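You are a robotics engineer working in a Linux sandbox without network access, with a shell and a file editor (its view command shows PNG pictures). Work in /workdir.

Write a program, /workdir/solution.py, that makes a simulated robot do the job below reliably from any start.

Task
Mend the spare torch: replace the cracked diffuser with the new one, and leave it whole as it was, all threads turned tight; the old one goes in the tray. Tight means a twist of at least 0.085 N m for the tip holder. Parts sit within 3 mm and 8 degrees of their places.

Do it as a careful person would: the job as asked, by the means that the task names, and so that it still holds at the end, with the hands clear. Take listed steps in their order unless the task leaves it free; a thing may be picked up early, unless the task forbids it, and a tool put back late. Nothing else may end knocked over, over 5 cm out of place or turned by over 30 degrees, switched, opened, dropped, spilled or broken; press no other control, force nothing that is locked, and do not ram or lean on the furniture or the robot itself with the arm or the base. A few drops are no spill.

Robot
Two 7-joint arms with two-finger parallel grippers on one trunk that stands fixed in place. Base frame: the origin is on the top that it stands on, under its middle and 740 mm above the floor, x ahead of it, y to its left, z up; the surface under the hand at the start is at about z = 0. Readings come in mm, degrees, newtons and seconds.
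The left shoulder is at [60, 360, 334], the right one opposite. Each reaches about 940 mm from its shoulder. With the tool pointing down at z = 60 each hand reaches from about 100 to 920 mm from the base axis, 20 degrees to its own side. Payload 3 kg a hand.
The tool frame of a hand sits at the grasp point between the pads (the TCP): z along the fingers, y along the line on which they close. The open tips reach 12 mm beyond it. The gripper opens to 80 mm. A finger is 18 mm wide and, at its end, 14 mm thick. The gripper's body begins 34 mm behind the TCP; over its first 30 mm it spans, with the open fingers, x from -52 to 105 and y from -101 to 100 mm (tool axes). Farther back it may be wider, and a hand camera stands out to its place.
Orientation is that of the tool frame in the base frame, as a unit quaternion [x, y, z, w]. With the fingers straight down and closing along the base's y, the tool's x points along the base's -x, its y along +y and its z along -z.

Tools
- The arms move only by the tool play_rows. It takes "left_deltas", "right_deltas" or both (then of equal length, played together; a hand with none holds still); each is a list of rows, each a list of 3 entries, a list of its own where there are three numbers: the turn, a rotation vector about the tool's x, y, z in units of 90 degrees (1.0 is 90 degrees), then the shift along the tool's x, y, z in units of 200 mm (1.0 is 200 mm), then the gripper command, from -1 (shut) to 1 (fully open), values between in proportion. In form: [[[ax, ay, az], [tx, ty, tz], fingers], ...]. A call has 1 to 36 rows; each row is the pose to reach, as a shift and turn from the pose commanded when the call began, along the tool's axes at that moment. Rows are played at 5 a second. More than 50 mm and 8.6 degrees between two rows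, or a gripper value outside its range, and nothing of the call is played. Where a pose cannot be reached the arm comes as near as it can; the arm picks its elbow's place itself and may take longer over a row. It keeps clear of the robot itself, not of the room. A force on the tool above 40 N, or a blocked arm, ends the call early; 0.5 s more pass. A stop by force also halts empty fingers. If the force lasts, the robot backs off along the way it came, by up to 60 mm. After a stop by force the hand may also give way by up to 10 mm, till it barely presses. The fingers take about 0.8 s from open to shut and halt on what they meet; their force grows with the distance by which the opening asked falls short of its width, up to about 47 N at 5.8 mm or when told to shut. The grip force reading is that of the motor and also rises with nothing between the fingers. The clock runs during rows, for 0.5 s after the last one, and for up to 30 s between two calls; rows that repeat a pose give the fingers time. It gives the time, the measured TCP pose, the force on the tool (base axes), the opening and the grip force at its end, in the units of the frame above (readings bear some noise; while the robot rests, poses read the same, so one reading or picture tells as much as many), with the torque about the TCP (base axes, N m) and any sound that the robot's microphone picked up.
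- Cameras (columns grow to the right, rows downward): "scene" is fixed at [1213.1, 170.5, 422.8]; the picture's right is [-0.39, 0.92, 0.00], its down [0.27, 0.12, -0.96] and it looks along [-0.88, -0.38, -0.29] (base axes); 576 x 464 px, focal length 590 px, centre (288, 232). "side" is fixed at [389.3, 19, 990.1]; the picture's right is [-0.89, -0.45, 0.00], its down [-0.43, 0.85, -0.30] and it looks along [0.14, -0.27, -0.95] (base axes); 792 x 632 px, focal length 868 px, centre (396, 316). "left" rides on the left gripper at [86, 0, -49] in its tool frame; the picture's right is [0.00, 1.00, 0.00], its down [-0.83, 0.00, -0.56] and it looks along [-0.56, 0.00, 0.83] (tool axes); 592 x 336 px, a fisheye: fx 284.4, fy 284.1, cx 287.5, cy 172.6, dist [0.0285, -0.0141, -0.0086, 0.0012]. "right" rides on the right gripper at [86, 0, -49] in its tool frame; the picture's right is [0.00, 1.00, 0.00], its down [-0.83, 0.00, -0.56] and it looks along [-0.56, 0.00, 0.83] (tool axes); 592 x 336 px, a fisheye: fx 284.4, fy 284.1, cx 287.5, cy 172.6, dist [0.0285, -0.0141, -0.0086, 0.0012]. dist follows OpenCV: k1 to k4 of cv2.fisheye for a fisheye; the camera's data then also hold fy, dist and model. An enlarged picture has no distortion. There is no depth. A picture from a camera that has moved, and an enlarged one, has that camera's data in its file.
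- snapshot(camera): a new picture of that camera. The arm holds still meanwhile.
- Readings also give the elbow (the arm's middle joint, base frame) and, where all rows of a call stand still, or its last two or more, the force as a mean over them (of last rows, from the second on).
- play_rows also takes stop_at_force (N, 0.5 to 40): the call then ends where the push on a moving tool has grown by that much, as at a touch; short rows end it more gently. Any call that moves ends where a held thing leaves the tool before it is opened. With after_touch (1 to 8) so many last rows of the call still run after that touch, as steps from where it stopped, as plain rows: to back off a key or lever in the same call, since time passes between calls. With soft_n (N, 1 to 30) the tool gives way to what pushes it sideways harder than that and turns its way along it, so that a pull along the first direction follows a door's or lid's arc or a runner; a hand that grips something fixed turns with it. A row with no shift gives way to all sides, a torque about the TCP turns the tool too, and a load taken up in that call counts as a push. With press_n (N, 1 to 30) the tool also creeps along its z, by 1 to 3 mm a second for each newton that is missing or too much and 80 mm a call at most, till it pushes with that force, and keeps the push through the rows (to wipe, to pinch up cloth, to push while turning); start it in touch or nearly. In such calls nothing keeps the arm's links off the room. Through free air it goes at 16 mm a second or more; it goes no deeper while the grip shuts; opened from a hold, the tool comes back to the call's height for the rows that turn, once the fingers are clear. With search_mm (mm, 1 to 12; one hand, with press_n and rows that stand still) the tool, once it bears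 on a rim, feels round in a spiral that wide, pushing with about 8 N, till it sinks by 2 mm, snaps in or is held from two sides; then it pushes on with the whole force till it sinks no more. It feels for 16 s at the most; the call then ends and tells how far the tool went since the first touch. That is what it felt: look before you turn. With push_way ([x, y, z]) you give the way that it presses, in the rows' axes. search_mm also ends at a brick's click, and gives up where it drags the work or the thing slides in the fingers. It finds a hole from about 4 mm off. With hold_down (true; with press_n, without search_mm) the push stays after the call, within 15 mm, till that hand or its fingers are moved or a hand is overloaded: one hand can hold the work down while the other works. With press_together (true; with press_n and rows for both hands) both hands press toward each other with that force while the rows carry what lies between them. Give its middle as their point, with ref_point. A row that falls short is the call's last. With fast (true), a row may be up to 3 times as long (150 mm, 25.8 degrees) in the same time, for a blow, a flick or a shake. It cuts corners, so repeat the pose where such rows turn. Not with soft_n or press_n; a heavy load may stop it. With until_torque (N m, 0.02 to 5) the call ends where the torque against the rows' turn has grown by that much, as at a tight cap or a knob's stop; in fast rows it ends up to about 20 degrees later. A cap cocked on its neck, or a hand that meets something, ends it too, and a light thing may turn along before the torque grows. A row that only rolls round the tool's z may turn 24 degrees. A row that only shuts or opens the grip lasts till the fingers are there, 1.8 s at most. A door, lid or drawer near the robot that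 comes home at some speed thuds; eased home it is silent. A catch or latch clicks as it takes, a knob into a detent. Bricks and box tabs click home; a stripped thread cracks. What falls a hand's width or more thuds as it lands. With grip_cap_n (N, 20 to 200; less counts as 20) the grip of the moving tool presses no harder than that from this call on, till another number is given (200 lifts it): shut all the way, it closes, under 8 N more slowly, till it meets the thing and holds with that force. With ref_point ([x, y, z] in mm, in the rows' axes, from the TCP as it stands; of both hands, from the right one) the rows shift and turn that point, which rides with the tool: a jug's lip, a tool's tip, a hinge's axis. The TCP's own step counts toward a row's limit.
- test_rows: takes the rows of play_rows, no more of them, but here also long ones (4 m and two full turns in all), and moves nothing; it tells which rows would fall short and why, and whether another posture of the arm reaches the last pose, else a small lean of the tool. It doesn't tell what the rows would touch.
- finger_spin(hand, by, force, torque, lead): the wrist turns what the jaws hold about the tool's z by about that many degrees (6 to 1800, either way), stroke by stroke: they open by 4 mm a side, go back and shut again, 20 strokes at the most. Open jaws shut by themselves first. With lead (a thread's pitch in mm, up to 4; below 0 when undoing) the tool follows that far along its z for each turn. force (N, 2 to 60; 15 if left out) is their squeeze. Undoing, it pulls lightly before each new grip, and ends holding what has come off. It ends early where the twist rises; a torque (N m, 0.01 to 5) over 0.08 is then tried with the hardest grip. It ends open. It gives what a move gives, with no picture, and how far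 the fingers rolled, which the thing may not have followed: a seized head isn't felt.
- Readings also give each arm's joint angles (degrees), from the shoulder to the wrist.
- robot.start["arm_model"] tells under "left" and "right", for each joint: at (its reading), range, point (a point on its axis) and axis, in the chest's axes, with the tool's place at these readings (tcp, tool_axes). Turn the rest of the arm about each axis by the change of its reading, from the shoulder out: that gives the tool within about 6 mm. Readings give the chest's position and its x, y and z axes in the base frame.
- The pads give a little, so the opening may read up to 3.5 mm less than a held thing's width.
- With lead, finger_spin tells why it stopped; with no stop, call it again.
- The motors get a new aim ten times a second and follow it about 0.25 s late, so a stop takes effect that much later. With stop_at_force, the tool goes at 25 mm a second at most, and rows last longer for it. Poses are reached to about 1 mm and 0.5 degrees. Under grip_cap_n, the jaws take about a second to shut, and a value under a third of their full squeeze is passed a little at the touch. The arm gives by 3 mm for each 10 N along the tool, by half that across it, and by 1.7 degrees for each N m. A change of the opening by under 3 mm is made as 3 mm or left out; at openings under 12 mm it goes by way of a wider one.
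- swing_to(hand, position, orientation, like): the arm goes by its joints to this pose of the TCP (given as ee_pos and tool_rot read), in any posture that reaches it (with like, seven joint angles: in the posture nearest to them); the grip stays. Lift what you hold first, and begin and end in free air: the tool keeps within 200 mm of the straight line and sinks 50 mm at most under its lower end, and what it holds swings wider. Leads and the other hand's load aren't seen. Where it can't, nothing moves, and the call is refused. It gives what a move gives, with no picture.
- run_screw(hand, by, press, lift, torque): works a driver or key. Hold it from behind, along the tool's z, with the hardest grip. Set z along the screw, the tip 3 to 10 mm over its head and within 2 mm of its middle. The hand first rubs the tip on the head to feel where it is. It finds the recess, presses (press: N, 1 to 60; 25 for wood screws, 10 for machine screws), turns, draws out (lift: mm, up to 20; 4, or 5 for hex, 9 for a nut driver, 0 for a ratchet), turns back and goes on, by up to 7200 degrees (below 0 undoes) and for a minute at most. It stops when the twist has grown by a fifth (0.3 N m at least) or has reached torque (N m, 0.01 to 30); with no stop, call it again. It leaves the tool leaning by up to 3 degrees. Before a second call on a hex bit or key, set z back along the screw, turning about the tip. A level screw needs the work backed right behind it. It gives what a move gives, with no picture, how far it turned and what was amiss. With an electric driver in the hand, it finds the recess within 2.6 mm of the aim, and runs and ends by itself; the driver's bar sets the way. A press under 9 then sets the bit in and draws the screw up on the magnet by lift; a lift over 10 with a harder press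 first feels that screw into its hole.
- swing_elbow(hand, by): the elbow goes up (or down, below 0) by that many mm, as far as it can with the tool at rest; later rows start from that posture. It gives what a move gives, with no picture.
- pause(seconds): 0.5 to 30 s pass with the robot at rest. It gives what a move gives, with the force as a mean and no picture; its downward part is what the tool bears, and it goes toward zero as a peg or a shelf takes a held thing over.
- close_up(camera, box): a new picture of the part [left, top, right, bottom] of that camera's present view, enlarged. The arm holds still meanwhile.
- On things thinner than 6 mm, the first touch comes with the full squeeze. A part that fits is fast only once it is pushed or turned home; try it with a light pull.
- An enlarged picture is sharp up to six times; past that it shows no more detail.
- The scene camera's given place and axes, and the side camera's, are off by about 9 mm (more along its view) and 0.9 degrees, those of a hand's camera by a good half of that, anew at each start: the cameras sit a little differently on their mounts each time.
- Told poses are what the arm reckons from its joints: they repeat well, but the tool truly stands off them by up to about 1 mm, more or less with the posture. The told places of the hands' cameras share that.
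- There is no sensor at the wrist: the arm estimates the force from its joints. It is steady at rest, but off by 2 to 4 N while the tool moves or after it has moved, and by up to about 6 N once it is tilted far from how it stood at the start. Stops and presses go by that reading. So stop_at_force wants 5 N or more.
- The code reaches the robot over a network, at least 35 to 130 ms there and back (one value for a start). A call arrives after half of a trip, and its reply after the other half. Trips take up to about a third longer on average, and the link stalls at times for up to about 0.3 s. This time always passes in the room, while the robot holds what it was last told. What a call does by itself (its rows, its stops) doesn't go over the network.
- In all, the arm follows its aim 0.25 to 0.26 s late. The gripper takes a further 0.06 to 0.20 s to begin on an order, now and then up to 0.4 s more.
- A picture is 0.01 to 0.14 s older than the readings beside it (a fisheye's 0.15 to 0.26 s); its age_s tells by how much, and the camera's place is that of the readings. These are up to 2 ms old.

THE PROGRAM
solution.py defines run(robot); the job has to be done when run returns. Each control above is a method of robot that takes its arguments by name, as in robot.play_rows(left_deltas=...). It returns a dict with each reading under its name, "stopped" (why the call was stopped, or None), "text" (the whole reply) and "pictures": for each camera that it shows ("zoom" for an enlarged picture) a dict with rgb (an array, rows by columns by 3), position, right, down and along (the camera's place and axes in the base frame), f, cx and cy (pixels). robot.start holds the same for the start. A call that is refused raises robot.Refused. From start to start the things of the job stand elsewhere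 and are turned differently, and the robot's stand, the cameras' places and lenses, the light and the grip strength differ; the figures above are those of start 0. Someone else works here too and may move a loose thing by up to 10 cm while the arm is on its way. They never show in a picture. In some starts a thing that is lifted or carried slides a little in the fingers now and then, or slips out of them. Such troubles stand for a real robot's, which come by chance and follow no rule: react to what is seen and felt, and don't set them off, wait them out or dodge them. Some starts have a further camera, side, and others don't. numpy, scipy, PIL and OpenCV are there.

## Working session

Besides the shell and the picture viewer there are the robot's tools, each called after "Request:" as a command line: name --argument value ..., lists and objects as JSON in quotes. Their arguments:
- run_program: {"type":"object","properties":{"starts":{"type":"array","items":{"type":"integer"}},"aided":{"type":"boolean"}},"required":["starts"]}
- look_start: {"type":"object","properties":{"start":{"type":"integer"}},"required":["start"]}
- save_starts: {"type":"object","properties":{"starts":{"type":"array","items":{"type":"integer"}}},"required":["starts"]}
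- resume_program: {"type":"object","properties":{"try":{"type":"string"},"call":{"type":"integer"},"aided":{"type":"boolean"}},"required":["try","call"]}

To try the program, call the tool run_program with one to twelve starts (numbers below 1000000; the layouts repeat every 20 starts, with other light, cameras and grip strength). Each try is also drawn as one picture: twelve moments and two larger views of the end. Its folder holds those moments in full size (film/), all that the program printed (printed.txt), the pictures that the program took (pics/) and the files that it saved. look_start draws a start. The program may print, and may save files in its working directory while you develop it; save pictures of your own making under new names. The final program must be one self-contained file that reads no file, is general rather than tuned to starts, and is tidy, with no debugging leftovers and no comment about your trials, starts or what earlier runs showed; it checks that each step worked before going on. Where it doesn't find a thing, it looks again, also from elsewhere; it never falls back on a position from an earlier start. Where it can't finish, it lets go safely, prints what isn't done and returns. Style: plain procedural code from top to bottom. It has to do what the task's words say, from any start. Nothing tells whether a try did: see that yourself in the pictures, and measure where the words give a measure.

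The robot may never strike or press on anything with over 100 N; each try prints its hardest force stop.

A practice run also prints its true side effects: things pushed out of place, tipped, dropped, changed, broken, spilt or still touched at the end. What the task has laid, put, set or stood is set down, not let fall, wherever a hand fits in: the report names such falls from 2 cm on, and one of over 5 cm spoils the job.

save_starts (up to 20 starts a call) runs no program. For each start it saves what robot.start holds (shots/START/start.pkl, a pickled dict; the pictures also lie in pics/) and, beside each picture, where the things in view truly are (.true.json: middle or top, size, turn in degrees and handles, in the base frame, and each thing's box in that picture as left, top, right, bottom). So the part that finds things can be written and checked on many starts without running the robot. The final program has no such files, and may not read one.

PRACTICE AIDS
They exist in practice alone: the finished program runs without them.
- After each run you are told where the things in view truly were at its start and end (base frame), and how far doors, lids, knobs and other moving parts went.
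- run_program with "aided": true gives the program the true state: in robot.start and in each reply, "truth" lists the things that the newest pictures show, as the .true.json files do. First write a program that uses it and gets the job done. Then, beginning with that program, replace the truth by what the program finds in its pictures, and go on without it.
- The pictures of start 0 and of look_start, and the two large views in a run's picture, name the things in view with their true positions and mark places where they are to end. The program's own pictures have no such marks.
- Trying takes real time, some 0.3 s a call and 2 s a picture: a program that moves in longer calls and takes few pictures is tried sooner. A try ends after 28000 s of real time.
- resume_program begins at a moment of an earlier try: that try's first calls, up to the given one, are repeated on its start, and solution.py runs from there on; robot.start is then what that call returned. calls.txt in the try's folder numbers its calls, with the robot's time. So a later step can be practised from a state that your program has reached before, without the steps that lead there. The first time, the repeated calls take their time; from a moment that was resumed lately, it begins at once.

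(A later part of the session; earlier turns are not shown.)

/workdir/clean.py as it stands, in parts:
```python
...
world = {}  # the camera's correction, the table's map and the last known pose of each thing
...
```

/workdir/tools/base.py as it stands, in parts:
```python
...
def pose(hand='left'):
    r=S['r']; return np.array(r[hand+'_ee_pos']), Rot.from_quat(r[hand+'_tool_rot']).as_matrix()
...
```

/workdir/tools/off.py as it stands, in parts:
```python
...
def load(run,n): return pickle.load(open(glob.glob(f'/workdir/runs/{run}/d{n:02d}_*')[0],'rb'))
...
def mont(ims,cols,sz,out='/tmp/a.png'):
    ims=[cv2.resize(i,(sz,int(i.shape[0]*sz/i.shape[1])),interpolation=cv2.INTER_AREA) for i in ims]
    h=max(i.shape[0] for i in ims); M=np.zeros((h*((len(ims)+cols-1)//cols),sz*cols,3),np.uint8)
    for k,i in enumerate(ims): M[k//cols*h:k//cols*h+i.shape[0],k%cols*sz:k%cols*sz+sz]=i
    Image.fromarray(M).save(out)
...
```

```bash
cd /workdir; cat > tools/lg.sh <<'EOF'
#!/bin/bash
# lg.sh run from-pattern count
awk -v pat="$2" '$0~pat{f=1} f' /workdir/runs/$1/log.txt | sed 's/ q=\[[^]]*\]//; s/.push_way.: \[[^]]*\]//; s/; the commanded pose[^[]*//; s/ (left hand)//; s/the force on the tool changed by as much as was asked/TOUCH/; s/play_rows //; s/ Tz=[^ ]*//; s/{.stop_at_force.: \(.\)}/saf\1/' | cut -c1-${4:-210} | head -${3:-60}
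EOF
chmod +x tools/lg.sh; for s in 1 2 3 4 8 11 12 13; do echo "== $s snap: $(grep -c 'snap' runs/016_start$s/log.txt)"; grep -h '< locate nozzle' runs/016_start$s/log.txt | tail -1;  grep -h 'snap' runs/016_start$s/log.txt | cut -c1-70; done; tools/lg.sh 016_start4 "put_on ..nozzle" 130
```

```text
== 1 snap: 1
< locate nozzle [425.16 -89.06  54.51] [ 0.   -0.03  1.  ]
  #327 play_rows t=814.4 p=[425.7, -91.0, 113.5] yaw=-90.0 z=[-0.24  0
== 2 snap: 1
< locate nozzle [424.63 -89.32  54.28] [ 0.   -0.01  1.  ]
  #336 play_rows t=855.5 p=[424.8, -90.6, 113.0] yaw=-90.2 z=[0.24 0.2
== 3 snap: 1
< locate nozzle [424.86 -39.33  54.72] [0. 0. 1.]
  #338 play_rows t=854.9 p=[425.5, -40.0, 114.2] yaw=-90.2 z=[-0.16  0
== 4 snap: 0
< locate nozzle [424.17 -90.05  55.71] [0.03 0.02 1.  ]
== 8 snap: 1
< locate nozzle [424.83 -39.18  54.8 ] [ 0.   -0.02  1.  ]
  #304 play_rows t=740.3 p=[425.6, -40.9, 113.3] yaw=-90.0 z=[ 0.08 -0
== 11 snap: 1
< locate nozzle [425.54 -38.85  54.95] [0.02 0.   1.  ]
  #228 play_rows t=679.4 p=[426.6, -38.6, 113.6] yaw=-91.0 z=[-1.05  0
== 12 snap: 1
< locate nozzle [424.98 -89.67  55.12] [-0.01  0.02  1.  ]
  #262 play_rows t=696.5 p=[423.9, -88.9, 113.0] yaw=-90.6 z=[ 1.29 -0
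== 13 snap: 1
< locate nozzle [425.7  -89.84  54.96] [-0.02 -0.02  1.  ]
  #263 play_rows t=694.1 p=[425.2, -90.4, 105.1] yaw=15.4 z=[-55.23 -1
> put_on ['nozzle'] t=583.2 call=210
> locate ['nozzle'] t=583.2 call=210
  #211 t=586.3 p=[424.9, -90.2, 165.4] yaw=-89.8 z=[0.08 0.08] F=[-1.3, 0.0, -0.8] o=43.1 g=0.0   
  #212 t=587.7 p=[362.0, -142.6, 165.4] yaw=-89.8 z=[0.08 0.24] F=[-1.8, 3.5, -0.7] o=43.1 g=0.1   
   fit051 nozzle (18, 18, 0, 0, 0, 0) -> [ 370.29 -123.66    0.  ] ax [0. 0.] spin 0.0 match 0.33 (1.2s)
   fit052 nozzle (0, 15, 15, 180, 0, 0) -> [ 333.41 -111.49   11.99] ax [ 40.01 -41.01] spin 9.0 match 0.86 (9.6s)
  #215 t=603.5 p=[362.4, -140.6, 164.9] yaw=-0.2 z=[-0.   -0.23] F=[-1.6, -1.4, 0.8] o=43.1 g=0.1   
   fit053 nozzle (4.5, 3, 29.4, 0, 16, 0) -> [ 333.49 -111.33   11.33] ax [ 39.76 -41.26] spin 10.3 match 0.65 (3.5s)
   fit054 nozzle (4.5, 3, 29.4, 0, 16, 0) -> [ 391.86 -171.32   10.09] ax [-40.08  40.89] spin 16.8 match 0.52 (4.1s)
< locate nozzle [ 333.49 -111.33   11.33] [ 0.69 -0.72  0.01]
> pick_up ['nozzle'] t=603.5 call=217
  test every row is in reach
  #219 t=616.5 p=[368.4, -147.1, 165.3] yaw=-45.8 z=[-25.71  26.3 ] F=[-3.8, 1.8, 1.8] o=43.1 g=0.1   
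  #220 t=618.4 p=[368.1, -148.0, 65.3] yaw=-46.2 z=[-25.6   26.69] F=[-4.4, 3.0, 3.4] o=43.1 g=0.1   
   fit055 nozzle (0, 0, 0, 0, 0, 0) -> [ 333.42 -111.73   11.35] ax [ 39.8  -41.19] spin 12.1 match 0.84 (0.3s)
  #223 t=621.2 p=[368.3, -147.7, 57.2] yaw=-46.2 z=[-25.6   26.69] F=[-2.5, 3.5, 1.9] o=43.1 g=0.1 saf7 stopped in row 4: TOUCH
  #224 t=622.2 p=[368.1, -147.8, 63.1] yaw=-46.2 z=[-25.6   26.69] F=[-2.8, 1.7, 0.0] o=43.1 g=0.0   
  #225 t=626.2 p=[368.2, -147.7, 34.5] yaw=-46.3 z=[-25.48  26.18] F=[-2.5, 3.6, 0.3] o=43.1 g=0.1 saf8 stopped in row 17: TOUCH
> recover [] t=626.2 call=225
  #227 t=629.0 p=[368.2, -147.7, 34.6] yaw=-46.3 z=[-25.19  26.35] F=[-2.7, 3.1, 1.3] o=59.1 g=0.1   
  #228 t=630.8 p=[368.3, -147.4, 70.9] yaw=-46.3 z=[-25.19  26.35] F=[-1.8, 3.0, 2.1] o=59.1 g=0.0   
> locate ['nozzle'] t=630.8 call=228
  #229 t=632.8 p=[368.7, -147.6, 165.1] yaw=-46.2 z=[-25.66  26.53] F=[-3.0, 3.5, 0.3] o=43.1 g=0.0   
  #230 t=636.2 p=[363.1, -141.3, 165.5] yaw=-90.1 z=[-0.24  0.24] F=[-3.4, 1.1, -0.5] o=43.1 g=0.0   
   fit056 nozzle (18, 18, 0, 0, 0, 0) -> [ 375.7  -129.72    0.  ] ax [0. 0.] spin 0.0 match 0.29 (1.3s)
   fit057 nozzle (0, 15, 15, 180, 0, 0) -> [ 333.19 -111.24   11.74] ax [ 39.96 -41.06] spin 9.0 match 0.84 (8.8s)
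  #233 t=651.4 p=[362.3, -142.0, 165.0] yaw=0.2 z=[ 0.12 -0.23] F=[-1.5, -0.8, 1.4] o=43.1 g=0.1   
   fit058 nozzle (4.5, 3, 29.4, 0, 16, 0) -> [ 333.44 -111.29   11.29] ax [ 39.76 -41.25] spin 9.7 match 0.72 (3.9s)
   fit059 nozzle (4.5, 3, 29.4, 0, 16, 0) -> [ 391.6  -171.33   10.1 ] ax [-39.95  41.02] spin 16.3 match 0.54 (2.7s)
< locate nozzle [ 333.44 -111.29   11.29] [ 0.69 -0.72  0.01]
> pick_up ['nozzle'] t=651.4 call=235
  test every row is in reach
  #237 t=663.2 p=[368.2, -146.7, 165.1] yaw=-46.0 z=[-25.46  26.6 ] F=[-1.9, 3.0, 0.5] o=43.1 g=0.0   
  #238 t=665.0 p=[367.4, -147.3, 65.1] yaw=-46.0 z=[-25.46  26.6 ] F=[-1.5, 2.6, 2.3] o=43.1 g=0.1   
   fit060 nozzle (0, 0, 0, 0, 0, 0) -> [ 333.59 -111.11   10.64] ax [ 39.54 -41.44] spin 11.8 match 0.64 (0.2s)
  #241 t=669.7 p=[368.1, -147.7, 21.1] yaw=-46.0 z=[-25.83  26.44] F=[-4.0, 3.1, 1.6] o=43.1 g=0.1 saf7 stopped in row 14: TOUCH
  #242 t=670.7 p=[368.9, -147.8, 28.0] yaw=-46.0 z=[-25.83  26.44] F=[-2.7, 3.9, -1.5] o=43.1 g=0.1   
  #243 t=672.4 p=[367.8, -147.1, 21.1] yaw=-46.0 z=[-25.46  26.6 ] F=[-3.3, 2.3, 3.1] o=43.1 g=0.1 saf8 stopped in row 6: TOUCH
> recover [] t=672.4 call=243
  #245 t=675.6 p=[363.1, -151.0, 21.6] yaw=-46.1 z=[-25.5   26.23] F=[-11.4, -3.4, 2.8] o=58.0 g=0.1   
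  #246 t=677.4 p=[367.9, -147.5, 56.6] yaw=-46.1 z=[-25.26  26.32] F=[-2.7, 3.4, -0.8] o=59.1 g=0.0   
> locate ['nozzle'] t=677.4 call=246
  #247 t=679.6 p=[368.2, -147.5, 165.8] yaw=-46.0 z=[-25.36  26.54] F=[-1.4, 3.1, 1.6] o=43.1 g=0.0   
  #248 t=683.0 p=[362.9, -141.9, 164.3] yaw=-90.0 z=[-0.24  0.08] F=[-1.4, 2.5, 0.9] o=43.1 g=0.1   
   fit061 nozzle (18, 18, 0, 0, 0, 0) -> [ 366.97 -122.7     0.  ] ax [0. 0.] spin 0.0 match 0.32 (0.9s)
   fit062 nozzle (0, 15, 15, 180, 0, 0) -> [ 333.48 -111.25   11.72] ax [ 39.94 -41.07] spin 7.4 match 0.85 (5.5s)
  #251 t=694.4 p=[362.3, -141.6, 165.3] yaw=0.0 z=[-0.46 -0.23] F=[-0.9, 0.9, 1.3] o=43.1 g=0.0   
   fit063 nozzle (4.5, 3, 29.4, 0, 16, 0) -> [ 333.53 -111.28   11.23] ax [ 39.83 -41.18] spin 8.4 match 0.73 (2.6s)
   fit064 nozzle (4.5, 3, 29.4, 0, 16, 0) -> [ 392.11 -170.99   10.07] ax [-40.4   40.58] spin 18.7 match 0.53 (2.7s)
< locate nozzle [ 333.53 -111.28   11.23] [ 0.7  -0.72  0.02]
> pick_up ['nozzle'] t=694.4 call=253
  test every row is in reach
  #255 t=704.9 p=[368.3, -146.8, 165.4] yaw=-45.9 z=[-25.42  26.72] F=[-3.5, 3.3, 1.1] o=43.1 g=0.0   
  #256 t=706.7 p=[368.5, -147.3, 65.3] yaw=-45.9 z=[-25.59  26.29] F=[-3.9, 2.6, 4.1] o=43.1 g=0.1   
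   fit065 nozzle (0, 0, 0, 0, 0, 0) -> [ 333.46 -111.5    10.96] ax [ 39.73 -41.26] spin 10.6 match 0.79 (0.1s)
  #259 t=711.5 p=[367.9, -147.7, 20.2] yaw=-45.8 z=[-25.74  26.52] F=[-1.5, 3.9, 2.9] o=43.1 g=0.1 saf7 stopped in row 14: TOUCH
  #260 t=712.9 p=[367.9, -147.6, 20.2] yaw=-45.8 z=[-25.74  26.52] F=[-1.0, 2.7, 1.8] o=23.9 g=50.0 {'grip_cap_n': 200}  
  #261 t=714.7 p=[367.4, -147.8, 48.3] yaw=-45.8 z=[-25.77  26.64] F=[-2.3, 2.3, -0.1] o=23.9 g=50.0   
> look_in_hand [] t=714.7 call=261
   fit066 nozzle (0, 1.5, 27, 0, 0, 0) -> [ 332.64 -111.89   39.78] ax [ 39.88 -41.14] spin 16.0 match 0.84 (0.6s)
< in hand [32.89  0.04 38.63] lean -48.9 moved 0.7
> insert [] t=714.7 call=263
  test every row is in reach
  #265 t=719.4 p=[368.1, -147.6, 224.2] yaw=-45.7 z=[-25.7   26.37] F=[-1.8, 2.7, -0.8] o=23.9 g=50.0   
  PRACTICE DROP of nozzle call 2 row 6/22
  #266 t=723.6 p=[386.8, -126.0, 224.3] yaw=-60.6 z=[-5.04  9.02] F=[-3.1, 0.3, -0.2] o=0.0 g=38.3   ['heard: thud, thud']
> recover [] t=723.6 call=266
  #268 t=726.6 p=[386.8, -126.0, 224.3] yaw=-60.6 z=[-5.04  9.02] F=[-3.1, 0.4, -0.4] o=32.1 g=0.0   
  #269 t=728.5 p=[386.6, -125.8, 260.4] yaw=-60.5 z=[-5.2   8.98] F=[-1.9, -1.0, -1.0] o=32.1 g=0.0   
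> locate ['nozzle'] t=728.5 call=269
  #270 t=730.8 p=[386.6, -126.2, 260.7] yaw=-89.8 z=[0.32 0.  ] F=[-3.4, 1.1, 0.6] o=43.0 g=0.1   
  #271 t=732.6 p=[386.8, -126.3, 164.9] yaw=-90.2 z=[-0.24 -0.08] F=[-3.1, 1.1, 0.9] o=43.0 g=0.1   
   fit067 nozzle (18, 18, 0, 0, 0, 0) -> [ 368.33 -139.75    0.  ] ax [0. 0.] spin 0.0 match 0.25 (0.8s)
   fit068 nozzle (0, 15, 15, 180, 0, 0) -> [ 337.58 -162.49   12.06] ax [49.5  28.86] spin 30.1 match 0.16 (5.4s)
  #274 t=741.5 p=[386.5, -125.9, 249.7] yaw=-90.2 z=[-0.24 -0.08] F=[-2.8, -0.2, -2.2] o=43.0 g=0.0   
  #275 t=743.5 p=[393.8, 19.4, 330.5] yaw=-90.2 z=[0.24 0.08] F=[-1.7, -0.4, -1.9] o=43.0 g=0.1   
   wide069
  #278 t=746.9 p=[433.9, -147.6, 329.2] yaw=-89.7 z=[0.32 0.  ] F=[-2.0, 2.7, 0.4] o=43.0 g=0.0   
  #279 t=749.5 p=[432.4, -148.0, 166.2] yaw=-90.2 z=[-0.41  0.08] F=[-3.5, 0.1, 1.4] o=43.0 g=0.1   
   fit070 nozzle (18, 18, 0, 0, 0, 0) -> [ 431.02 -130.07    0.  ] ax [0. 0.] spin 0.0 match 0.07 (0.7s)
   fit071 nozzle (0, 15, 15, 180, 0, 0) -> [ 416.33 -106.44   11.75] ax [ 14.76 -55.36] spin 45.9 match 0.28 (5.4s)
  #282 t=758.5 p=[351.7, -169.6, 165.8] yaw=-90.0 z=[ 0.32 -0.16] F=[-0.8, 1.1, 2.3] o=43.0 g=0.0   
  #283 t=759.5 p=[351.7, -169.8, 165.0] yaw=-89.9 z=[-0.49  0.16] F=[-2.3, 0.6, 1.7] o=43.0 g=0.1   
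   fit072 nozzle (18, 18, 0, 0, 0, 0) -> [ 356.4  -161.63    0.  ] ax [0. 0.] spin 0.0 match 0.31 (1.1s)
   fit073 nozzle (0, 15, 15, 180, 0, 0) -> [ 319.45 -153.61   13.07] ax [ 42.58 -38.34] spin 15.4 match 0.93 (5.3s)
  #286 t=770.7 p=[350.5, -181.6, 165.0] yaw=-0.1 z=[0.23 0.23] F=[-1.4, -0.4, 0.6] o=43.0 g=0.0   
   fit074 nozzle (4.5, 3, 29.4, 0, 16, 0) -> [ 319.3  -154.14   11.81] ax [ 42.63 -38.28] spin 17.7 match 0.79 (2.5s)
   fit075 nozzle (4.5, 3, 29.4, 0, 16, 0) -> [ 381.93 -209.58   10.19] ax [-43.07  37.72] spin 17.5 match 0.54 (2.5s)
< locate nozzle [ 319.3  -154.14   11.81] [ 0.74 -0.67  0.01]
> pick_up ['nozzle'] t=770.7 call=288
  test every row is in reach
  #290 t=780.0 p=[356.7, -187.9, 165.4] yaw=-42.0 z=[-14.75  12.92] F=[-2.3, 2.3, 0.6] o=43.0 g=0.0   
  #291 t=781.9 p=[357.1, -187.0, 65.0] yaw=-41.9 z=[-14.43  13.13] F=[-3.2, 2.8, 2.7] o=43.0 g=0.0   
   fit076 nozzle (0, 0, 0, 0, 0, 0) -> [ 319.6  -154.21   12.05] ax [ 42.59 -38.33] spin 17.8 match 0.91 (0.1s)
  #294 t=786.6 p=[355.7, -187.7, 15.6] yaw=-41.8 z=[-14.76  12.9 ] F=[-1.5, 1.8, 2.3] o=43.0 g=0.0 saf7  
  #295 t=787.8 p=[355.7, -187.8, 15.6] yaw=-41.8 z=[-14.76  12.9 ] F=[-1.6, 2.5, 1.9] o=24.2 g=49.8 {'grip_cap_n': 200}  
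  #296 t=789.6 p=[355.5, -188.1, 44.0] yaw=-42.0 z=[-14.41  13.14] F=[-2.7, 2.2, -3.1] o=24.2 g=50.0   
> look_in_hand [] t=789.6 call=296
   fit077 nozzle (0, 1.5, 27, 0, 0, 0) -> [ 318.64 -154.94   40.22] ax [ 42.53 -38.39] spin 26.9 match 0.74 (0.7s)
   fit078 nozzle (4.5, 0, 27, 0, 32, 0) -> [ 318.61 -154.91   40.6 ] ax [ 42.53 -38.39] spin 32.4 match 0.75 (1.2s)
< in hand [45.39 -0.01 20.28] lean -69.4 moved 0.3
> insert [] t=789.6 call=298
  test every row is in reach
  #300 t=795.5 p=[356.9, -188.5, 214.1] yaw=-42.0 z=[-14.92  13.34] F=[-1.7, 0.6, -0.2] o=24.2 g=50.1   
  #301 t=800.7 p=[423.6, -87.1, 214.1] yaw=-89.7 z=[  0.38 -53.63] F=[-2.1, -0.5, -2.9] o=24.2 g=50.2   
> look_in_hand [] t=800.7 call=301
   fit079 nozzle (0, 1.5, 27, 0, 0, 0) -> [423.78 -90.52 164.28] ax [-0.39  0.03] spin 30.3 match 0.76 (0.6s)
   fit080 nozzle (4.5, 0, 27, 0, 32, 0) -> [423.8  -90.75 164.3 ] ax [-0.4   0.21] spin 30.3 match 0.76 (1.2s)
< in hand [45.43  0.03 20.47] lean -69.4 moved 0.2
  #304 t=805.0 p=[424.5, -87.7, 191.0] yaw=-90.2 z=[ -0.25 -53.71] F=[-2.1, 0.0, -0.4] o=24.2 g=49.6   
  #305 t=811.0 p=[424.5, -87.6, 140.0] yaw=-90.2 z=[ -0.25 -53.71] F=[-0.9, -0.6, 0.1] o=24.2 g=50.3 saf7  
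  #306 t=815.0 p=[424.2, -86.8, 112.7] yaw=-89.8 z=[  0.25 -53.63] F=[-2.5, 0.7, -2.7] o=24.2 g=50.2 saf7 stopped in row 17: TOUCH
  #307 t=826.2 p=[425.7, -85.5, 104.9] yaw=-89.1 z=[  0.47 -53.67] F=[-1.0, 1.3, -2.7] o=24.1 g=50.2 {'press_n': 8, 'search_mm': 4, } stopped in row 3: it sank and bears again, or is held from two sides['the le
> look_in_hand [] t=826.2 call=307
   fit081 nozzle (0, 1.5, 27, 0, 0, 0) -> [424.15 -89.37  58.05] ax [1.78 0.23] spin 30.9 match 0.63 (0.7s)
   fit082 nozzle (4.5, 0, 27, 0, 32, 0) -> [424.09 -89.82  55.66] ax [1.75 1.61] spin 30.9 match 0.83 (1.1s)
< in hand [44.68 -0.68 21.17] lean -68.0 moved 1.2
> release [] t=826.2 call=309
  #310 t=830.0 p=[425.6, -85.6, 104.9] yaw=-89.2 z=[  0.41 -53.64] F=[-0.7, 1.0, -9.7] o=23.9 g=50.2   
  #311 t=831.6 p=[425.6, -85.6, 104.9] yaw=-89.1 z=[  0.47 -53.67] F=[-1.6, 1.3, -1.5] o=40.0 g=0.1   
  #312 t=834.0 p=[425.4, -85.6, 165.7] yaw=-89.0 z=[  1.01 -53.62] F=[-2.0, -1.1, -1.0] o=40.0 g=0.1   
> locate ['nozzle'] t=834.0 call=312
  #313 t=835.1 p=[425.5, -85.7, 175.5] yaw=-89.1 z=[  0.84 -53.64] F=[-1.0, -0.4, -3.4] o=43.0 g=0.0   
  #314 t=838.1 p=[424.9, -89.7, 175.3] yaw=-90.0 z=[-0.24 -0.08] F=[-1.1, -1.1, 0.6] o=43.0 g=0.1   
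   fit083 nozzle (0, 0, 7.5, 0, 0, 0) -> [426.47 -89.96  54.21] ax [0. 0.] spin 0.0 match 0.42 (0.2s)
   fit084 nozzle (3, 3, 13.5, 8, 8, 0) -> [424.17 -90.05  55.71] ax [1.71 1.21] spin 0.1 match 0.91 (2.0s)
< locate nozzle [424.17 -90.05  55.71] [0.03 0.02 1.  ]
  #317 t=842.7 p=[424.9, -89.7, 175.2] yaw=-90.0 z=[-0.24 -0.08] F=[-1.1, -1.4, 0.7] o=58.9 g=0.1   
  #318 t=845.3 p=[424.1, -90.2, 300.2] yaw=-90.0 z=[-0.08 -0.08] F=[-2.1, 0.5, -1.4] o=58.9 g=0.1   
```

View /workdir/runs/016_start4/film.png

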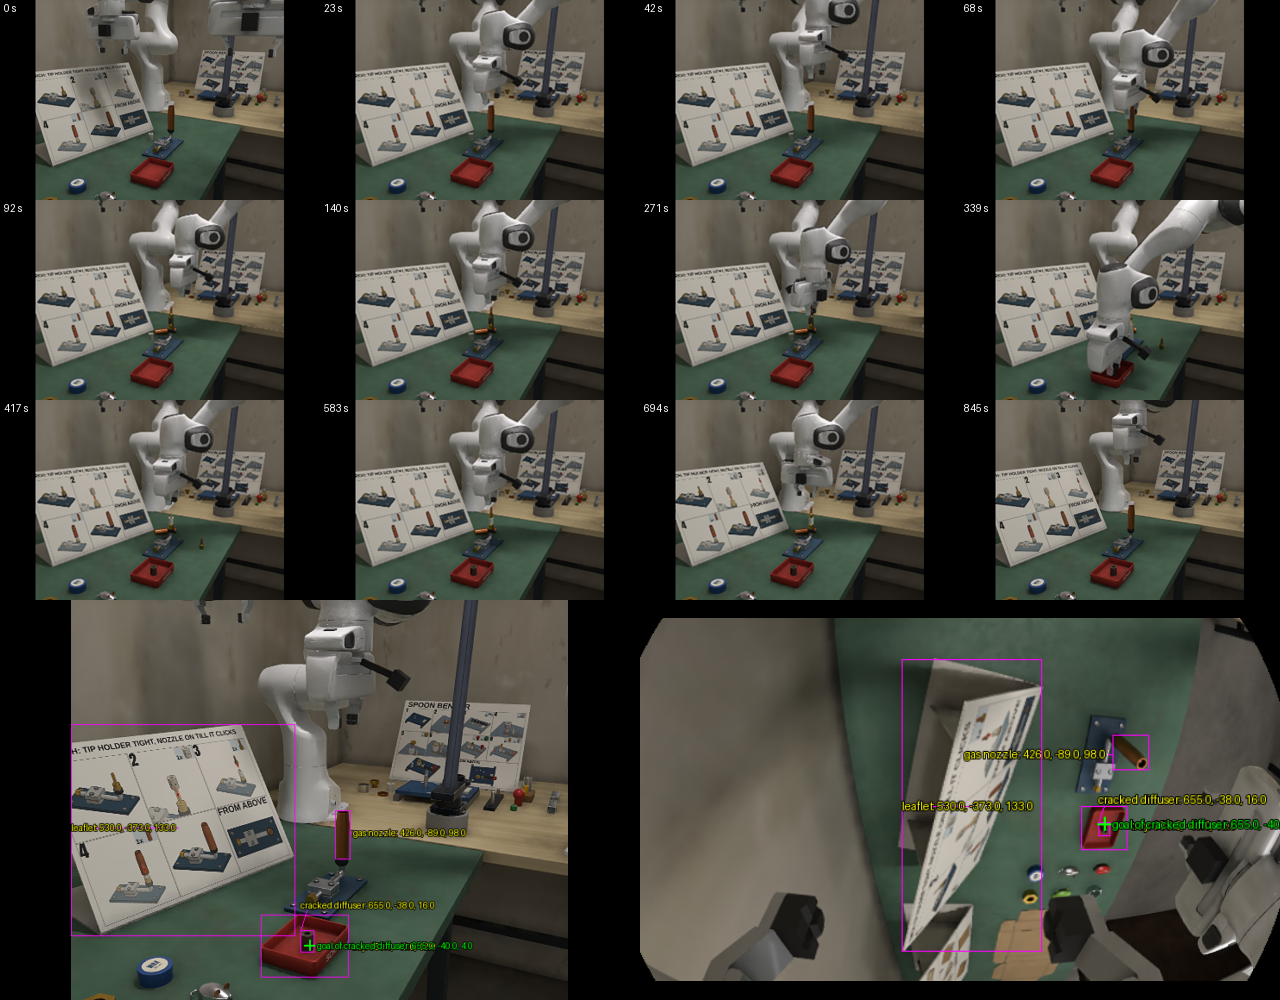

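```bash
cd /workdir && tools/lg.sh 016_start3 "put_on ..holder" 60; grep -n 'TOUCH\|stopped in' runs/016_start11/log.txt | cut -c1-150 | head -20; grep -n 'z=\[ *-\?[1-9][0-9]\.' runs/016_start11/log.txt | cut -c1-150 | head -14
```

```text
> put_on ['holder'] t=459.1 call=183
> locate ['holder'] t=459.1 call=183
  #184 t=463.3 p=[425.2, -40.1, 164.7] yaw=-90.0 z=[-0.41  0.24] F=[-0.7, 0.3, -1.7] o=33.0 g=0.0   
  #185 t=464.9 p=[315.4, -41.3, 164.8] yaw=-90.0 z=[0.24 0.08] F=[1.2, 0.3, 0.3] o=33.0 g=0.1   
   fit053 holder (18, 18, 0, 0, 0, 30) -> [315.49 -41.15   0.  ] ax [0. 0.] spin 44.4 match 0.96 (1.1s)
< locate holder [315.49 -41.15   0.  ] [0. 0. 1.]
> pick_up ['holder'] t=464.9 call=187
  #188 t=470.1 p=[315.3, -41.4, 164.4] yaw=-135.5 z=[-0.26  0.02] F=[-1.5, 1.4, 0.2] o=33.0 g=0.0   
  #189 t=471.9 p=[315.3, -40.6, 68.5] yaw=-135.5 z=[ 0.02 -0.36] F=[-0.1, 0.5, 0.8] o=33.0 g=0.1   
   fit054 holder (6, 6, 0, 0, 0, 0) -> [315.59 -40.91   0.  ] ax [0. 0.] spin 44.5 match 0.88 (0.5s)
  #192 t=477.1 p=[315.8, -41.3, 13.9] yaw=-135.6 z=[0.13 0.3 ] F=[-0.9, 1.3, -0.5] o=33.0 g=0.1 saf7  
  #193 t=478.4 p=[315.8, -41.3, 13.9] yaw=-135.6 z=[0.13 0.3 ] F=[-1.0, 1.3, -0.5] o=13.2 g=47.9 {'grip_cap_n': 200}  
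  #194 t=480.1 p=[315.4, -41.1, 41.9] yaw=-135.6 z=[-0.26  0.02] F=[-0.8, 0.4, -1.2] o=13.2 g=48.1   
> look_in_hand [] t=480.1 call=194
   fit055 holder (0, 1.5, 22.0, 0, 0, 30) -> [315.71 -40.68  28.63] ax [0.42 0.55] spin 44.1 match 0.84 (0.8s)
< in hand [ 0.39 -0.11 13.27] lean 0.3 moved 0.7
> insert [] t=480.1 call=196
  PRACTICE DROP of holder call 1 row 1/7
  #197 t=485.9 p=[315.8, -41.1, 76.5] yaw=-135.6 z=[0.21 0.09] F=[-0.6, 1.5, -2.1] o=0.0 g=34.9   
> recover [] t=485.9 call=197
  #199 t=488.9 p=[315.8, -41.0, 76.4] yaw=-135.6 z=[0.21 0.09] F=[-0.7, 1.5, -2.0] o=32.0 g=0.0   
  #200 t=490.7 p=[315.4, -40.8, 112.7] yaw=-135.7 z=[0.21 0.09] F=[0.1, 1.1, -0.8] o=32.0 g=0.0   
> locate ['holder'] t=490.7 call=200
  #201 t=492.3 p=[315.8, -40.9, 164.2] yaw=-135.6 z=[-0.27 -0.24] F=[-2.2, 1.3, -1.4] o=35.0 g=0.1   
  #202 t=494.7 p=[316.1, -40.8, 164.7] yaw=-90.0 z=[0.24 0.08] F=[0.4, -0.1, -0.9] o=35.0 g=0.0   
   fit056 holder (18, 18, 0, 0, 0, 30) -> [315.72 -39.63   0.  ] ax [0. 0.] spin 44.6 match 0.97 (1.0s)
< locate holder [315.72 -39.63   0.  ] [0. 0. 1.]
> pick_up ['holder'] t=494.7 call=204
  #205 t=499.5 p=[315.2, -39.8, 165.5] yaw=-135.3 z=[-0.11 -0.04] F=[0.0, 1.6, -1.1] o=35.0 g=0.1   
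  #206 t=501.3 p=[316.1, -39.8, 67.6] yaw=-135.3 z=[-0.11 -0.04] F=[0.5, 1.4, -0.8] o=35.0 g=0.0   
   fit057 holder (6, 6, 0, 0, 0, 0) -> [316.16 -39.58   0.  ] ax [0. 0.] spin 44.2 match 0.90 (0.5s)
  #209 t=506.7 p=[316.0, -39.8, 14.6] yaw=-135.3 z=[0.17 0.19] F=[-2.6, 2.2, -0.8] o=35.0 g=0.0 saf7  
  #210 t=508.1 p=[315.9, -39.8, 14.3] yaw=-135.3 z=[0.17 0.19] F=[-2.6, 2.0, -0.7] o=13.2 g=48.3 {'grip_cap_n': 200}  
  #211 t=509.8 p=[315.8, -39.2, 42.2] yaw=-135.3 z=[-0.21 -0.09] F=[0.3, 0.7, 0.0] o=13.2 g=48.1   
> look_in_hand [] t=509.8 call=211
   fit058 holder (0, 1.5, 22.0, 0, 0, 30) -> [316.01 -38.77  28.34] ax [0.25 0.75] spin 44.1 match 0.85 (0.8s)
< in hand [ 0.62 -0.07 13.75] lean 0.3 moved 0.6
> insert [] t=509.8 call=213
  #214 t=514.2 p=[315.3, -38.9, 146.2] yaw=-135.3 z=[ 0.19 -0.17] F=[-0.9, 2.2, -1.6] o=13.2 g=48.3   
  #215 t=516.5 p=[425.0, -40.6, 145.5] yaw=-90.0 z=[0.   0.16] F=[-0.2, 1.0, -0.2] o=13.2 g=47.9   
> look_in_hand [] t=516.5 call=215
   fit059 holder (0, 1.5, 22.0, 0, 0, 30) -> [425.03 -39.84 131.65] ax [-0.61  0.37] spin 27.7 match 0.81 (0.8s)
< in hand [ 0.77  0.04 13.65] lean 0.3 moved 0.2
  #218 t=519.9 p=[425.6, -40.1, 124.3] yaw=-89.8 z=[0.08 0.08] F=[-0.6, 2.0, -0.9] o=13.2 g=48.1   
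  #219 t=522.0 p=[425.0, -39.9, 115.4] yaw=-90.4 z=[0.   0.16] F=[-0.9, 2.5, 0.7] o=13.2 g=48.0 saf7 stopped in row 8: TOUCH
  #220 t=526.8 p=[425.0, -39.8, 115.3] yaw=-90.5 z=[ 0.32 -0.33] F=[-1.1, 1.9, 1.0] o=13.2 g=48.3 {'press_n': 8, 'search_mm': 4, } stopped in row 3: it sank and bears again, or is held from two sides['the left 
> look_in_hand [] t=526.8 call=220
   fit060 holder (0, 1.5, 22.0, 0, 0, 30) -> [425.02 -38.87 101.68] ax [-0.41  0.78] spin 25.2 match 0.85 (0.8s)
< in hand [ 1.04 -0.04 13.61] lean 0.3 moved 0.3
> screw_down [] t=526.8 call=222
  #223 finger_spin t=589.4 p=[425.0, -39.3, 112.4] yaw=88.4 z=[ 0.24 -0.08] F=[-1.0, -0.7, -0.3] o=22.4 g=0.0 {'by': 1800, 'force': 30, 'lead': 1.25, 'torque': 0.15}  ['fingers rolled: 1080.0', 'strokes: 7']
  #224 finger_spin t=633.1 p=[425.0, -40.0, 111.1] yaw=-105.9 z=[0. 0.] F=[-0.9, 1.5, -1.6] o=22.4 g=0.0 {'by': 1800, 'force': 30, 'lead': 1.25, 'torque': 0.15} the twist at the wrist rose to the torque asked f
  #225 t=634.2 p=[425.0, -40.0, 111.0] yaw=-105.9 z=[0. 0.] F=[-0.9, 1.5, -1.6] o=32.3 g=0.2   
  #226 t=636.3 p=[425.0, -39.7, 156.2] yaw=-105.9 z=[0. 0.] F=[0.0, -0.4, -2.4] o=32.3 g=0.0   
> locate ['holder'] t=636.3 call=226
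  #227 t=637.5 p=[424.9, -39.8, 160.1] yaw=-105.9 z=[0. 0.] F=[-0.2, 0.7, -1.9] o=32.3 g=0.1   
  #228 t=638.8 p=[425.1, -39.7, 159.8] yaw=-89.8 z=[ 0.   -0.16] F=[-1.8, 0.7, -1.9] o=32.3 g=0.1   
   fit061 holder (0, 0, 7.5, 0, 0, 30) -> [424.88 -39.27  96.25] ax [0. 0.] spin 13.6 match 0.98 (0.4s)
< locate holder [424.88 -39.27  96.25] [0. 0. 1.]
> tighten [] t=638.8 call=230
91:  #83 play_rows t=294.2 p=[427.8, 74.6, 14.9] yaw=-90.4 z=[-0.16 -0.16] F=[-0.1, -1.7, -0.4] Tz=0.06 o=13.3 g=46.9 q=[57, 28, -14, 140, 29, 15, -74
126:  #110 play_rows t=336.0 p=[656.1, 9.6, 25.5] yaw=-90.0 z=[0.32 0.  ] F=[1.1, -1.1, 2.2] Tz=0.14 o=17.3 g=26.7 q=[48, 52, -20, 90, 24, 42, -73] {'
161:  #136 play_rows t=381.0 p=[425.2, -39.0, 93.4] yaw=-90.0 z=[0.   0.16] F=[-0.2, -1.2, 1.2] Tz=0.11 o=17.3 g=28.0 q=[71, 24, -22, 128, 17, 30, -54
199:  #164 play_rows t=423.4 p=[425.3, -39.3, 116.1] yaw=-90.2 z=[0.   0.16] F=[1.7, -0.4, 0.6] Tz=0.07 o=13.3 g=46.8 q=[72, 21, -24, 129, 15, 33, -53
200:  #165 play_rows t=429.3 p=[425.3, -39.3, 116.0] yaw=-90.2 z=[-0.08  0.08] F=[1.0, -1.3, 0.2] Tz=0.09 o=13.3 g=47.6 q=[71, 21, -23, 129, 15, 33, -
281:  #227 play_rows t=663.5 p=[425.4, -40.2, 154.4] yaw=-90.2 z=[-0.32 -0.16] F=[1.2, -0.6, -0.6] Tz=0.04 o=23.8 g=46.7 q=[7, 19, 40, 128, -19, 39, -
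282:  #228 play_rows t=679.4 p=[426.6, -38.6, 113.6] yaw=-91.0 z=[-1.05  0.41] F=[2.0, -2.9, -0.5] Tz=0.17 o=23.8 g=46.8 q=[10, 25, 36, 128, -24, 36, 
```

```bash
cd /workdir && grep -n 'passed its limit\|blocked' runs/016_start3/log.txt | cut -c1-330; n=$(grep -n 'passed its limit' runs/016_start3/log.txt | head -1 | cut -d: -f1); sed -n "$((n-12)),$((n+16))p" runs/016_start3/log.txt | cut -c1-200; echo; awk '/put_on \[.nozzle/{f=1} f' runs/016_start11/log.txt | grep '#' | cut -c1-170 | head -24
```

```text
316:  #255 play_rows t=699.1 p=[321.9, -255.1, 94.2] yaw=170.9 z=[-0.33  0.14] F=[-0.8, 0.3, -0.7] Tz=0.1 o=43.2 g=0.1 q=[32, 48, 40, 97, -39, 50, -100]  stopped in row 5 (left hand): the force on the tool passed its limit at 40 N (the readings are from after the  
> locate ['nozzle'] t=660.5 call=245
  #246 play_rows t=663.5 p=[425.2, -40.0, 165.0] yaw=-90.2 z=[-0.   -0.16] F=[-1.5, 2.0, -0.3] Tz=-0.08 o=43.2 g=0.0 q=[18, 15, 29, 129, -12, 39, -34]   
  #247 play_rows t=666.0 p=[313.6, -253.6, 163.7] yaw=-89.9 z=[-0.08  0.4 ] F=[-0.9, 2.2, -0.4] Tz=0.04 o=43.2 g=0.1 q=[42, 35, 29, 99, -21, 52, -10]   
   fit063 nozzle (18, 18, 0, 0, 0, 0) -> [ 296.73 -237.21    0.  ] ax [0. 0.] spin 0.0 match 0.27 (1.4s)
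   fit064 nozzle (0, 15, 15, 180, 0, 0) -> [ 272.18 -246.85   11.74] ax [56.6  -8.87] spin 51.1 match 0.84 (9.1s)
  #250 play_rows t=681.5 p=[314.3, -253.5, 165.2] yaw=0.2 z=[-0.11  0.11] F=[-1.0, 2.3, -0.8] Tz=0.15 o=43.2 g=0.0 q=[56, 32, 13, 100, -9, 49, 73]   
   fit065 nozzle (4.5, 3, 29.4, 0, 16, 0) -> [ 272.4  -247.14   11.11] ax [56.56 -9.17] spin 41.4 match 0.71 (3.7s)
   fit066 nozzle (4.5, 3, 29.4, 0, 16, 0) -> [ 354.43 -260.47    9.53] ax [-56.48   9.19] spin 51.0 match 0.55 (3.2s)
< locate nozzle [ 272.4  -247.14   11.11] [ 0.99 -0.16  0.01]
> pick_up ['nozzle'] t=681.5 call=252
  #253 play_rows t=696.0 p=[319.9, -254.4, 165.1] yaw=-164.1 z=[ 0.49 -0.16] F=[-1.5, 1.0, 0.1] Tz=0.15 o=43.2 g=0.1 q=[32, 39, 41, 98, -31, 54, -78]   
  #254 play_rows t=697.6 p=[322.0, -255.2, 164.5] yaw=170.9 z=[-0.22  0.13] F=[-2.1, 1.2, -0.2] Tz=0.05 o=43.2 g=0.1 q=[29, 42, 45, 97, -34, 56, -102]   
  #255 play_rows t=699.1 p=[321.9, -255.1, 94.2] yaw=170.9 z=[-0.33  0.14] F=[-0.8, 0.3, -0.7] Tz=0.1 o=43.2 g=0.1 q=[32, 48, 40, 97, -39, 50, -100]  stopped in row 5 (left hand): the force on the too
> recover [] t=699.1 call=255
  #257 play_rows t=701.9 p=[322.0, -255.2, 94.6] yaw=170.9 z=[-0.22  0.13] F=[-0.8, 0.2, -0.8] Tz=0.1 o=59.1 g=0.0 q=[32, 48, 40, 97, -38, 50, -100]   
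  #258 play_rows t=703.7 p=[321.5, -255.2, 130.4] yaw=170.9 z=[-0.22  0.13] F=[-1.7, 1.0, -0.8] Tz=-0.01 o=59.1 g=0.0 q=[31, 44, 43, 97, -36, 53, -101]   
> locate ['nozzle'] t=703.7 call=258
  #259 play_rows t=705.0 p=[321.8, -255.1, 164.8] yaw=170.9 z=[-0.23  0.02] F=[-0.5, 1.5, -0.5] Tz=-0.03 o=43.2 g=0.1 q=[30, 41, 45, 97, -34, 56, -102]   
  #260 play_rows t=709.0 p=[314.4, -254.4, 165.2] yaw=-89.8 z=[-0.    0.16] F=[-1.3, 0.3, 0.1] Tz=0.14 o=43.2 g=0.1 q=[43, 34, 28, 99, -20, 51, -10]   
   fit067 nozzle (18, 18, 0, 0, 0, 0) -> [ 330.38 -240.23    0.  ] ax [0. 0.] spin 0.0 match 0.25 (0.8s)
   fit068 nozzle (0, 15, 15, 180, 0, 0) -> [ 271.61 -249.81   11.29] ax [56.62 -8.73] spin 51.1 match 0.85 (5.7s)
  #263 play_rows t=720.4 p=[312.6, -255.8, 165.8] yaw=-0.0 z=[ 0.11 -0.23] F=[0.9, 1.1, -1.0] Tz=0.19 o=43.2 g=0.1 q=[57, 32, 12, 100, -8, 49, 73]   
   fit069 nozzle (4.5, 3, 29.4, 0, 16, 0) -> [ 271.74 -249.73   11.15] ax [56.57 -9.11] spin 48.0 match 0.74 (2.7s)
   fit070 nozzle (4.5, 3, 29.4, 0, 16, 0) -> [ 353.95 -263.37    9.91] ax [-56.41   9.69] spin 50.8 match 0.55 (2.6s)
< locate nozzle [ 271.74 -249.73   11.15] [ 0.99 -0.16  0.01]
> pick_up ['nozzle'] t=720.4 call=265
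  #266 play_rows t=733.2 p=[320.4, -257.5, 165.3] yaw=-164.3 z=[0. 0.] F=[-0.6, 1.8, -0.1] Tz=0.17 o=43.2 g=0.0 q=[33, 39, 40, 97, -30, 54, -79]   
  #267 play_rows t=734.8 p=[320.5, -257.6, 165.7] yaw=171.3 z=[ 0.23 -0.02] F=[-2.0, 3.2, -0.7] Tz=0.24 o=43.2 g=0.0 q=[30, 41, 44, 97, -34, 56, -102]   
  #268 play_rows t=736.8 p=[321.2, -257.8, 65.1] yaw=170.7 z=[-0.21  0.25] F=[-0.6, 1.5, -0.8] Tz=0.34 o=43.2 g=0.1 q=[34, 51, 38, 96, -39, 48, -100]   

  #190 play_rows t=568.5 p=[425.4, -40.1, 165.1] yaw=-90.0 z=[-0.24  0.24] F=[0.1, -0.6, -2.3] Tz=-0.11 o=42.8 g=0.0 q=[19, 15, 28, 128, -11, 39, -35]   
  #191 play_rows t=570.3 p=[334.2, -123.1, 165.2] yaw=-90.0 z=[ 0.41 -0.24] F=[3.7, -0.2, 0.4] Tz=-0.06 o=42.8 g=0.1 q=[29, 17, 31, 126, -14, 40, -19]   
  #194 play_rows t=585.9 p=[333.8, -123.0, 165.5] yaw=0.3 z=[ 0.   -0.23] F=[0.7, 0.2, 1.1] Tz=-0.06 o=42.8 g=0.1 q=[42, 16, 18, 126, -8, 39, 66]   
  #198 play_rows t=601.6 p=[332.7, -131.8, 165.6] yaw=-96.7 z=[ 2.2  19.76] F=[0.1, -0.7, -1.5] Tz=-0.06 o=42.8 g=0.0 q=[38, 27, 29, 109, -25, 68, -17]   
  #199 play_rows t=603.4 p=[333.1, -131.4, 65.3] yaw=-97.2 z=[ 2.82 19.5 ] F=[0.0, 0.3, -0.2] Tz=-0.08 o=42.8 g=0.0 q=[40, 37, 25, 109, -31, 58, -12]   
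  #202 play_rows t=608.4 p=[333.2, -131.4, 15.2] yaw=-97.2 z=[ 2.35 19.37] F=[-1.1, 0.7, -0.3] Tz=-0.01 o=42.8 g=0.1 q=[42, 43, 23, 107, -34, 55, -11] {'stop_at_force': 7
  #203 play_rows t=609.9 p=[333.1, -131.4, 15.3] yaw=-97.2 z=[ 2.35 19.37] F=[-1.0, 0.6, -0.3] Tz=-0.02 o=24.1 g=46.8 q=[42, 43, 23, 107, -34, 55, -11] {'grip_cap_n': 200
  #204 play_rows t=611.7 p=[333.4, -130.9, 43.1] yaw=-97.2 z=[ 2.35 19.37] F=[-1.4, 0.3, -3.7] Tz=-0.2 o=24.1 g=47.3 q=[41, 40, 24, 108, -32, 57, -12]   
  #208 play_rows t=618.6 p=[332.7, -131.1, 215.5] yaw=-97.2 z=[ 2.35 19.37] F=[1.6, -0.5, -4.1] Tz=-0.12 o=24.1 g=46.5 q=[37, 22, 30, 108, -22, 72, -20]   
  #209 play_rows t=624.2 p=[419.3, -43.1, 214.8] yaw=-90.3 z=[ -0.12 -51.28] F=[1.7, -3.4, 1.2] Tz=-0.14 o=0.0 g=36.0 q=[-2, 7, 41, 140, 106, 43, -145]   
  #211 play_rows t=627.3 p=[419.3, -43.1, 214.8] yaw=-90.3 z=[ -0.12 -51.28] F=[1.7, -3.4, 1.2] Tz=-0.15 o=32.0 g=0.1 q=[-2, 7, 41, 140, 106, 43, -145]   
  #212 play_rows t=629.1 p=[419.5, -43.2, 251.4] yaw=-90.2 z=[ -0.01 -51.24] F=[2.6, -5.0, -1.2] Tz=-0.31 o=32.0 g=0.0 q=[-2, 0, 41, 141, 103, 45, -138]   
  #213 play_rows t=632.2 p=[425.6, -39.9, 251.1] yaw=-90.2 z=[-0.24 -0.08] F=[0.3, 0.1, -0.5] Tz=-0.01 o=42.8 g=0.1 q=[4, 6, 44, 126, -5, 50, -39]   
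  #214 play_rows t=633.8 p=[425.2, -39.9, 174.8] yaw=-90.2 z=[ 0.16 -0.  ] F=[1.2, 0.8, 0.1] Tz=0.09 o=42.8 g=0.1 q=[5, 16, 43, 128, -17, 41, -31]   
  #217 play_rows t=640.6 p=[422.8, -38.5, 177.7] yaw=-89.7 z=[-0.24 -0.08] F=[1.2, 0.0, 0.6] Tz=-0.08 o=42.8 g=0.2 q=[5, 16, 43, 129, -16, 41, -31]   
  #218 play_rows t=644.3 p=[422.6, -39.0, 125.2] yaw=-89.7 z=[0.16 0.  ] F=[0.7, 0.5, -1.1] Tz=0.08 o=42.8 g=0.1 q=[9, 22, 38, 129, -24, 35, -25] {'stop_at_force': 7}  
  #219 play_rows t=645.7 p=[424.1, -39.3, 125.3] yaw=-89.6 z=[ 0.73 -0.08] F=[4.5, 0.0, -1.2] Tz=0.06 o=23.8 g=47.4 q=[9, 22, 37, 129, -25, 35, -25] {'grip_cap_n': 200}  
  #220 play_rows t=649.9 p=[423.7, -39.4, 222.8] yaw=-89.6 z=[-0.81  0.16] F=[0.2, 0.8, -3.2] Tz=-0.09 o=23.8 g=46.7 q=[3, 10, 46, 127, -9, 47, -36]   
  #223 play_rows t=653.8 p=[424.6, -40.0, 222.8] yaw=-90.1 z=[ 0.16 -0.16] F=[0.0, 0.7, -2.6] Tz=-0.05 o=23.8 g=47.4 q=[3, 10, 45, 127, -10, 46, -36]   
  #226 play_rows t=657.7 p=[424.8, -40.4, 199.7] yaw=-90.1 z=[0.08 0.4 ] F=[0.3, -1.6, -1.1] Tz=0.18 o=23.8 g=47.1 q=[4, 13, 44, 128, -13, 44, -33]   
  #227 play_rows t=663.5 p=[425.4, -40.2, 154.4] yaw=-90.2 z=[-0.32 -0.16] F=[1.2, -0.6, -0.6] Tz=0.04 o=23.8 g=46.7 q=[7, 19, 40, 128, -19, 39, -29] {'stop_at_force': 7}
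  #228 play_rows t=679.4 p=[426.6, -38.6, 113.6] yaw=-91.0 z=[-1.05  0.41] F=[2.0, -2.9, -0.5] Tz=0.17 o=23.8 g=46.8 q=[10, 25, 36, 128, -24, 36, -27] {'press_n': 8, 'sea
  #231 play_rows t=682.5 p=[426.6, -38.6, 113.6] yaw=-91.0 z=[-1.05  0.41] F=[1.9, -3.2, -1.3] Tz=0.19 o=23.8 g=46.9 q=[10, 25, 36, 128, -24, 36, -27]   
  #232 play_rows t=683.4 p=[426.6, -38.5, 113.6] yaw=-91.0 z=[-0.97  0.33] F=[2.7, -3.4, -6.4] Tz=0.14 o=23.8 g=47.4 q=[10, 25, 36, 128, -24, 36, -27]   
```

```bash
cd /workdir && python - <<'EOF'
import pickle,numpy as np
np.set_printoptions(precision=3,suppress=True,linewidth=200)
s=pickle.load(open('shots/0/start.pkl','rb'))
m=s['arm_model']['left']
for k,v in m.items(): print(k,v)
print([k for k in s.keys()])
EOF
```

```text
at [30.21, -7.09, 5.25, 117.72, 0.69, 69.33, 35.17]
range [[-164.0, 164.0], [-99.0, 99.0], [-164.0, 164.0], [6.0, 174.0], [-164.0, 164.0], [-33.0, 179.0], [-209.0, 119.0]]
point [[60.0, 360.0, 0.0], [60.0, 360.0, 0.0], [26.3, 379.6, 313.6], [93.0, 332.1, 323.8], [409.9, 107.5, 265.5], [409.9, 107.5, 265.5], [481.8, 56.8, 158.5]]
axis [[0.0, 0.0, -1.0], [0.5032, 0.8642, 0.0], [0.1066, -0.0621, -0.9924], [0.5795, 0.8149, 0.0113], [-0.7648, 0.5391, 0.3528], [0.5761, 0.8174, 0.0], [-0.0002, 0.0001, 1.0]]
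slides [False, False, False, False, False, False, False]
tcp [481.8, 56.8, 58.5]
tool_axes [[-1.0, 0.0001, -0.0002], [0.0001, 1.0, -0.0001], [0.0002, -0.0001, -1.0]]
['stopped', 'text', 't', 'left_ee_pos', 'left_tool_rot', 'left_wrist_force', 'left_wrist_torque', 'left_opening', 'left_finger_force', 'left_joint angles', 'left_elbow', 'right_ee_pos', 'right_tool_rot', 'right_wrist_force', 'right_wrist_torque', 'right_opening', 'right_finger_force', 'right_joint angles', 'right_elbow', 'chest position', 'chest axes', 'pictures', 'arm_model']
```

```bash
cd /workdir && python - <<'EOF'
import json,glob
for s in (3,4,11):
    seen=set()
    for f in glob.glob(f'shots/{s}/pics/*.true.json'):
        d=json.load(open(f)); d=d if isinstance(d,list) else d.get('things',d)
        for t in d:
            if t['name']=='leaflet' and s not in seen: print(s,t); seen.add(s)
EOF
cat > /tmp/t2.py <<'EOF'
exec(open('/workdir/tools/off.py').read())
ims=[]
for s in (3,4,11):
    w=pickle.load(open(f'/workdir/runs/016_start{s}/world.pkl','rb'))
    h=w['heights']; im=np.dstack([np.clip(h,0,255)]*3).astype(np.uint8); im[w['free']&(h==0)]=(0,90,0); im[(h>0)&(h<45)]=(150,60,60)
    for x in range(100,1000,100): im[int((x-100)/2),:]=(80,80,160)
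    for y in range(-500,450,100): im[:,int((y+550)/2)]=(80,80,160)
    ims.append(im[:400,:400].copy())
mont(ims,3,520)
EOF
python /tmp/t2.py; grep '#' runs/016_start11/log.txt | awk -F'p=\\[' '{split($2,a,","); if (a[2]+0<-150) print}' | cut -c1-170 | head; echo; grep '#' runs/016_start4/log.txt | awk -F'p=\\[' '{split($2,a,","); if (a[2]+0<-190) print}' | cut -c1-170 | head
```

```text
3 {'name': 'leaflet', 'centre': [511.0, -379.0, 133.0], 'size': [420.0, 193.0, 265.0], 'yaw': 175.0, 'tilt': 0, 'foot_top_z': [0.0, 265.0], 'box': [0, 45, 343, 409]}
4 {'name': 'leaflet', 'centre': [522.0, -354.0, 133.0], 'size': [420.0, 193.0, 265.0], 'yaw': 163.0, 'tilt': 0, 'foot_top_z': [0.0, 265.0], 'box': [0, 0, 392, 377]}
11 {'name': 'leaflet', 'centre': [408.0, -290.0, 133.0], 'size': [420.0, 193.0, 265.0], 'yaw': 172.0, 'tilt': 0, 'foot_top_z': [0.0, 265.0], 'box': [305, 23, 647, 267]}
```

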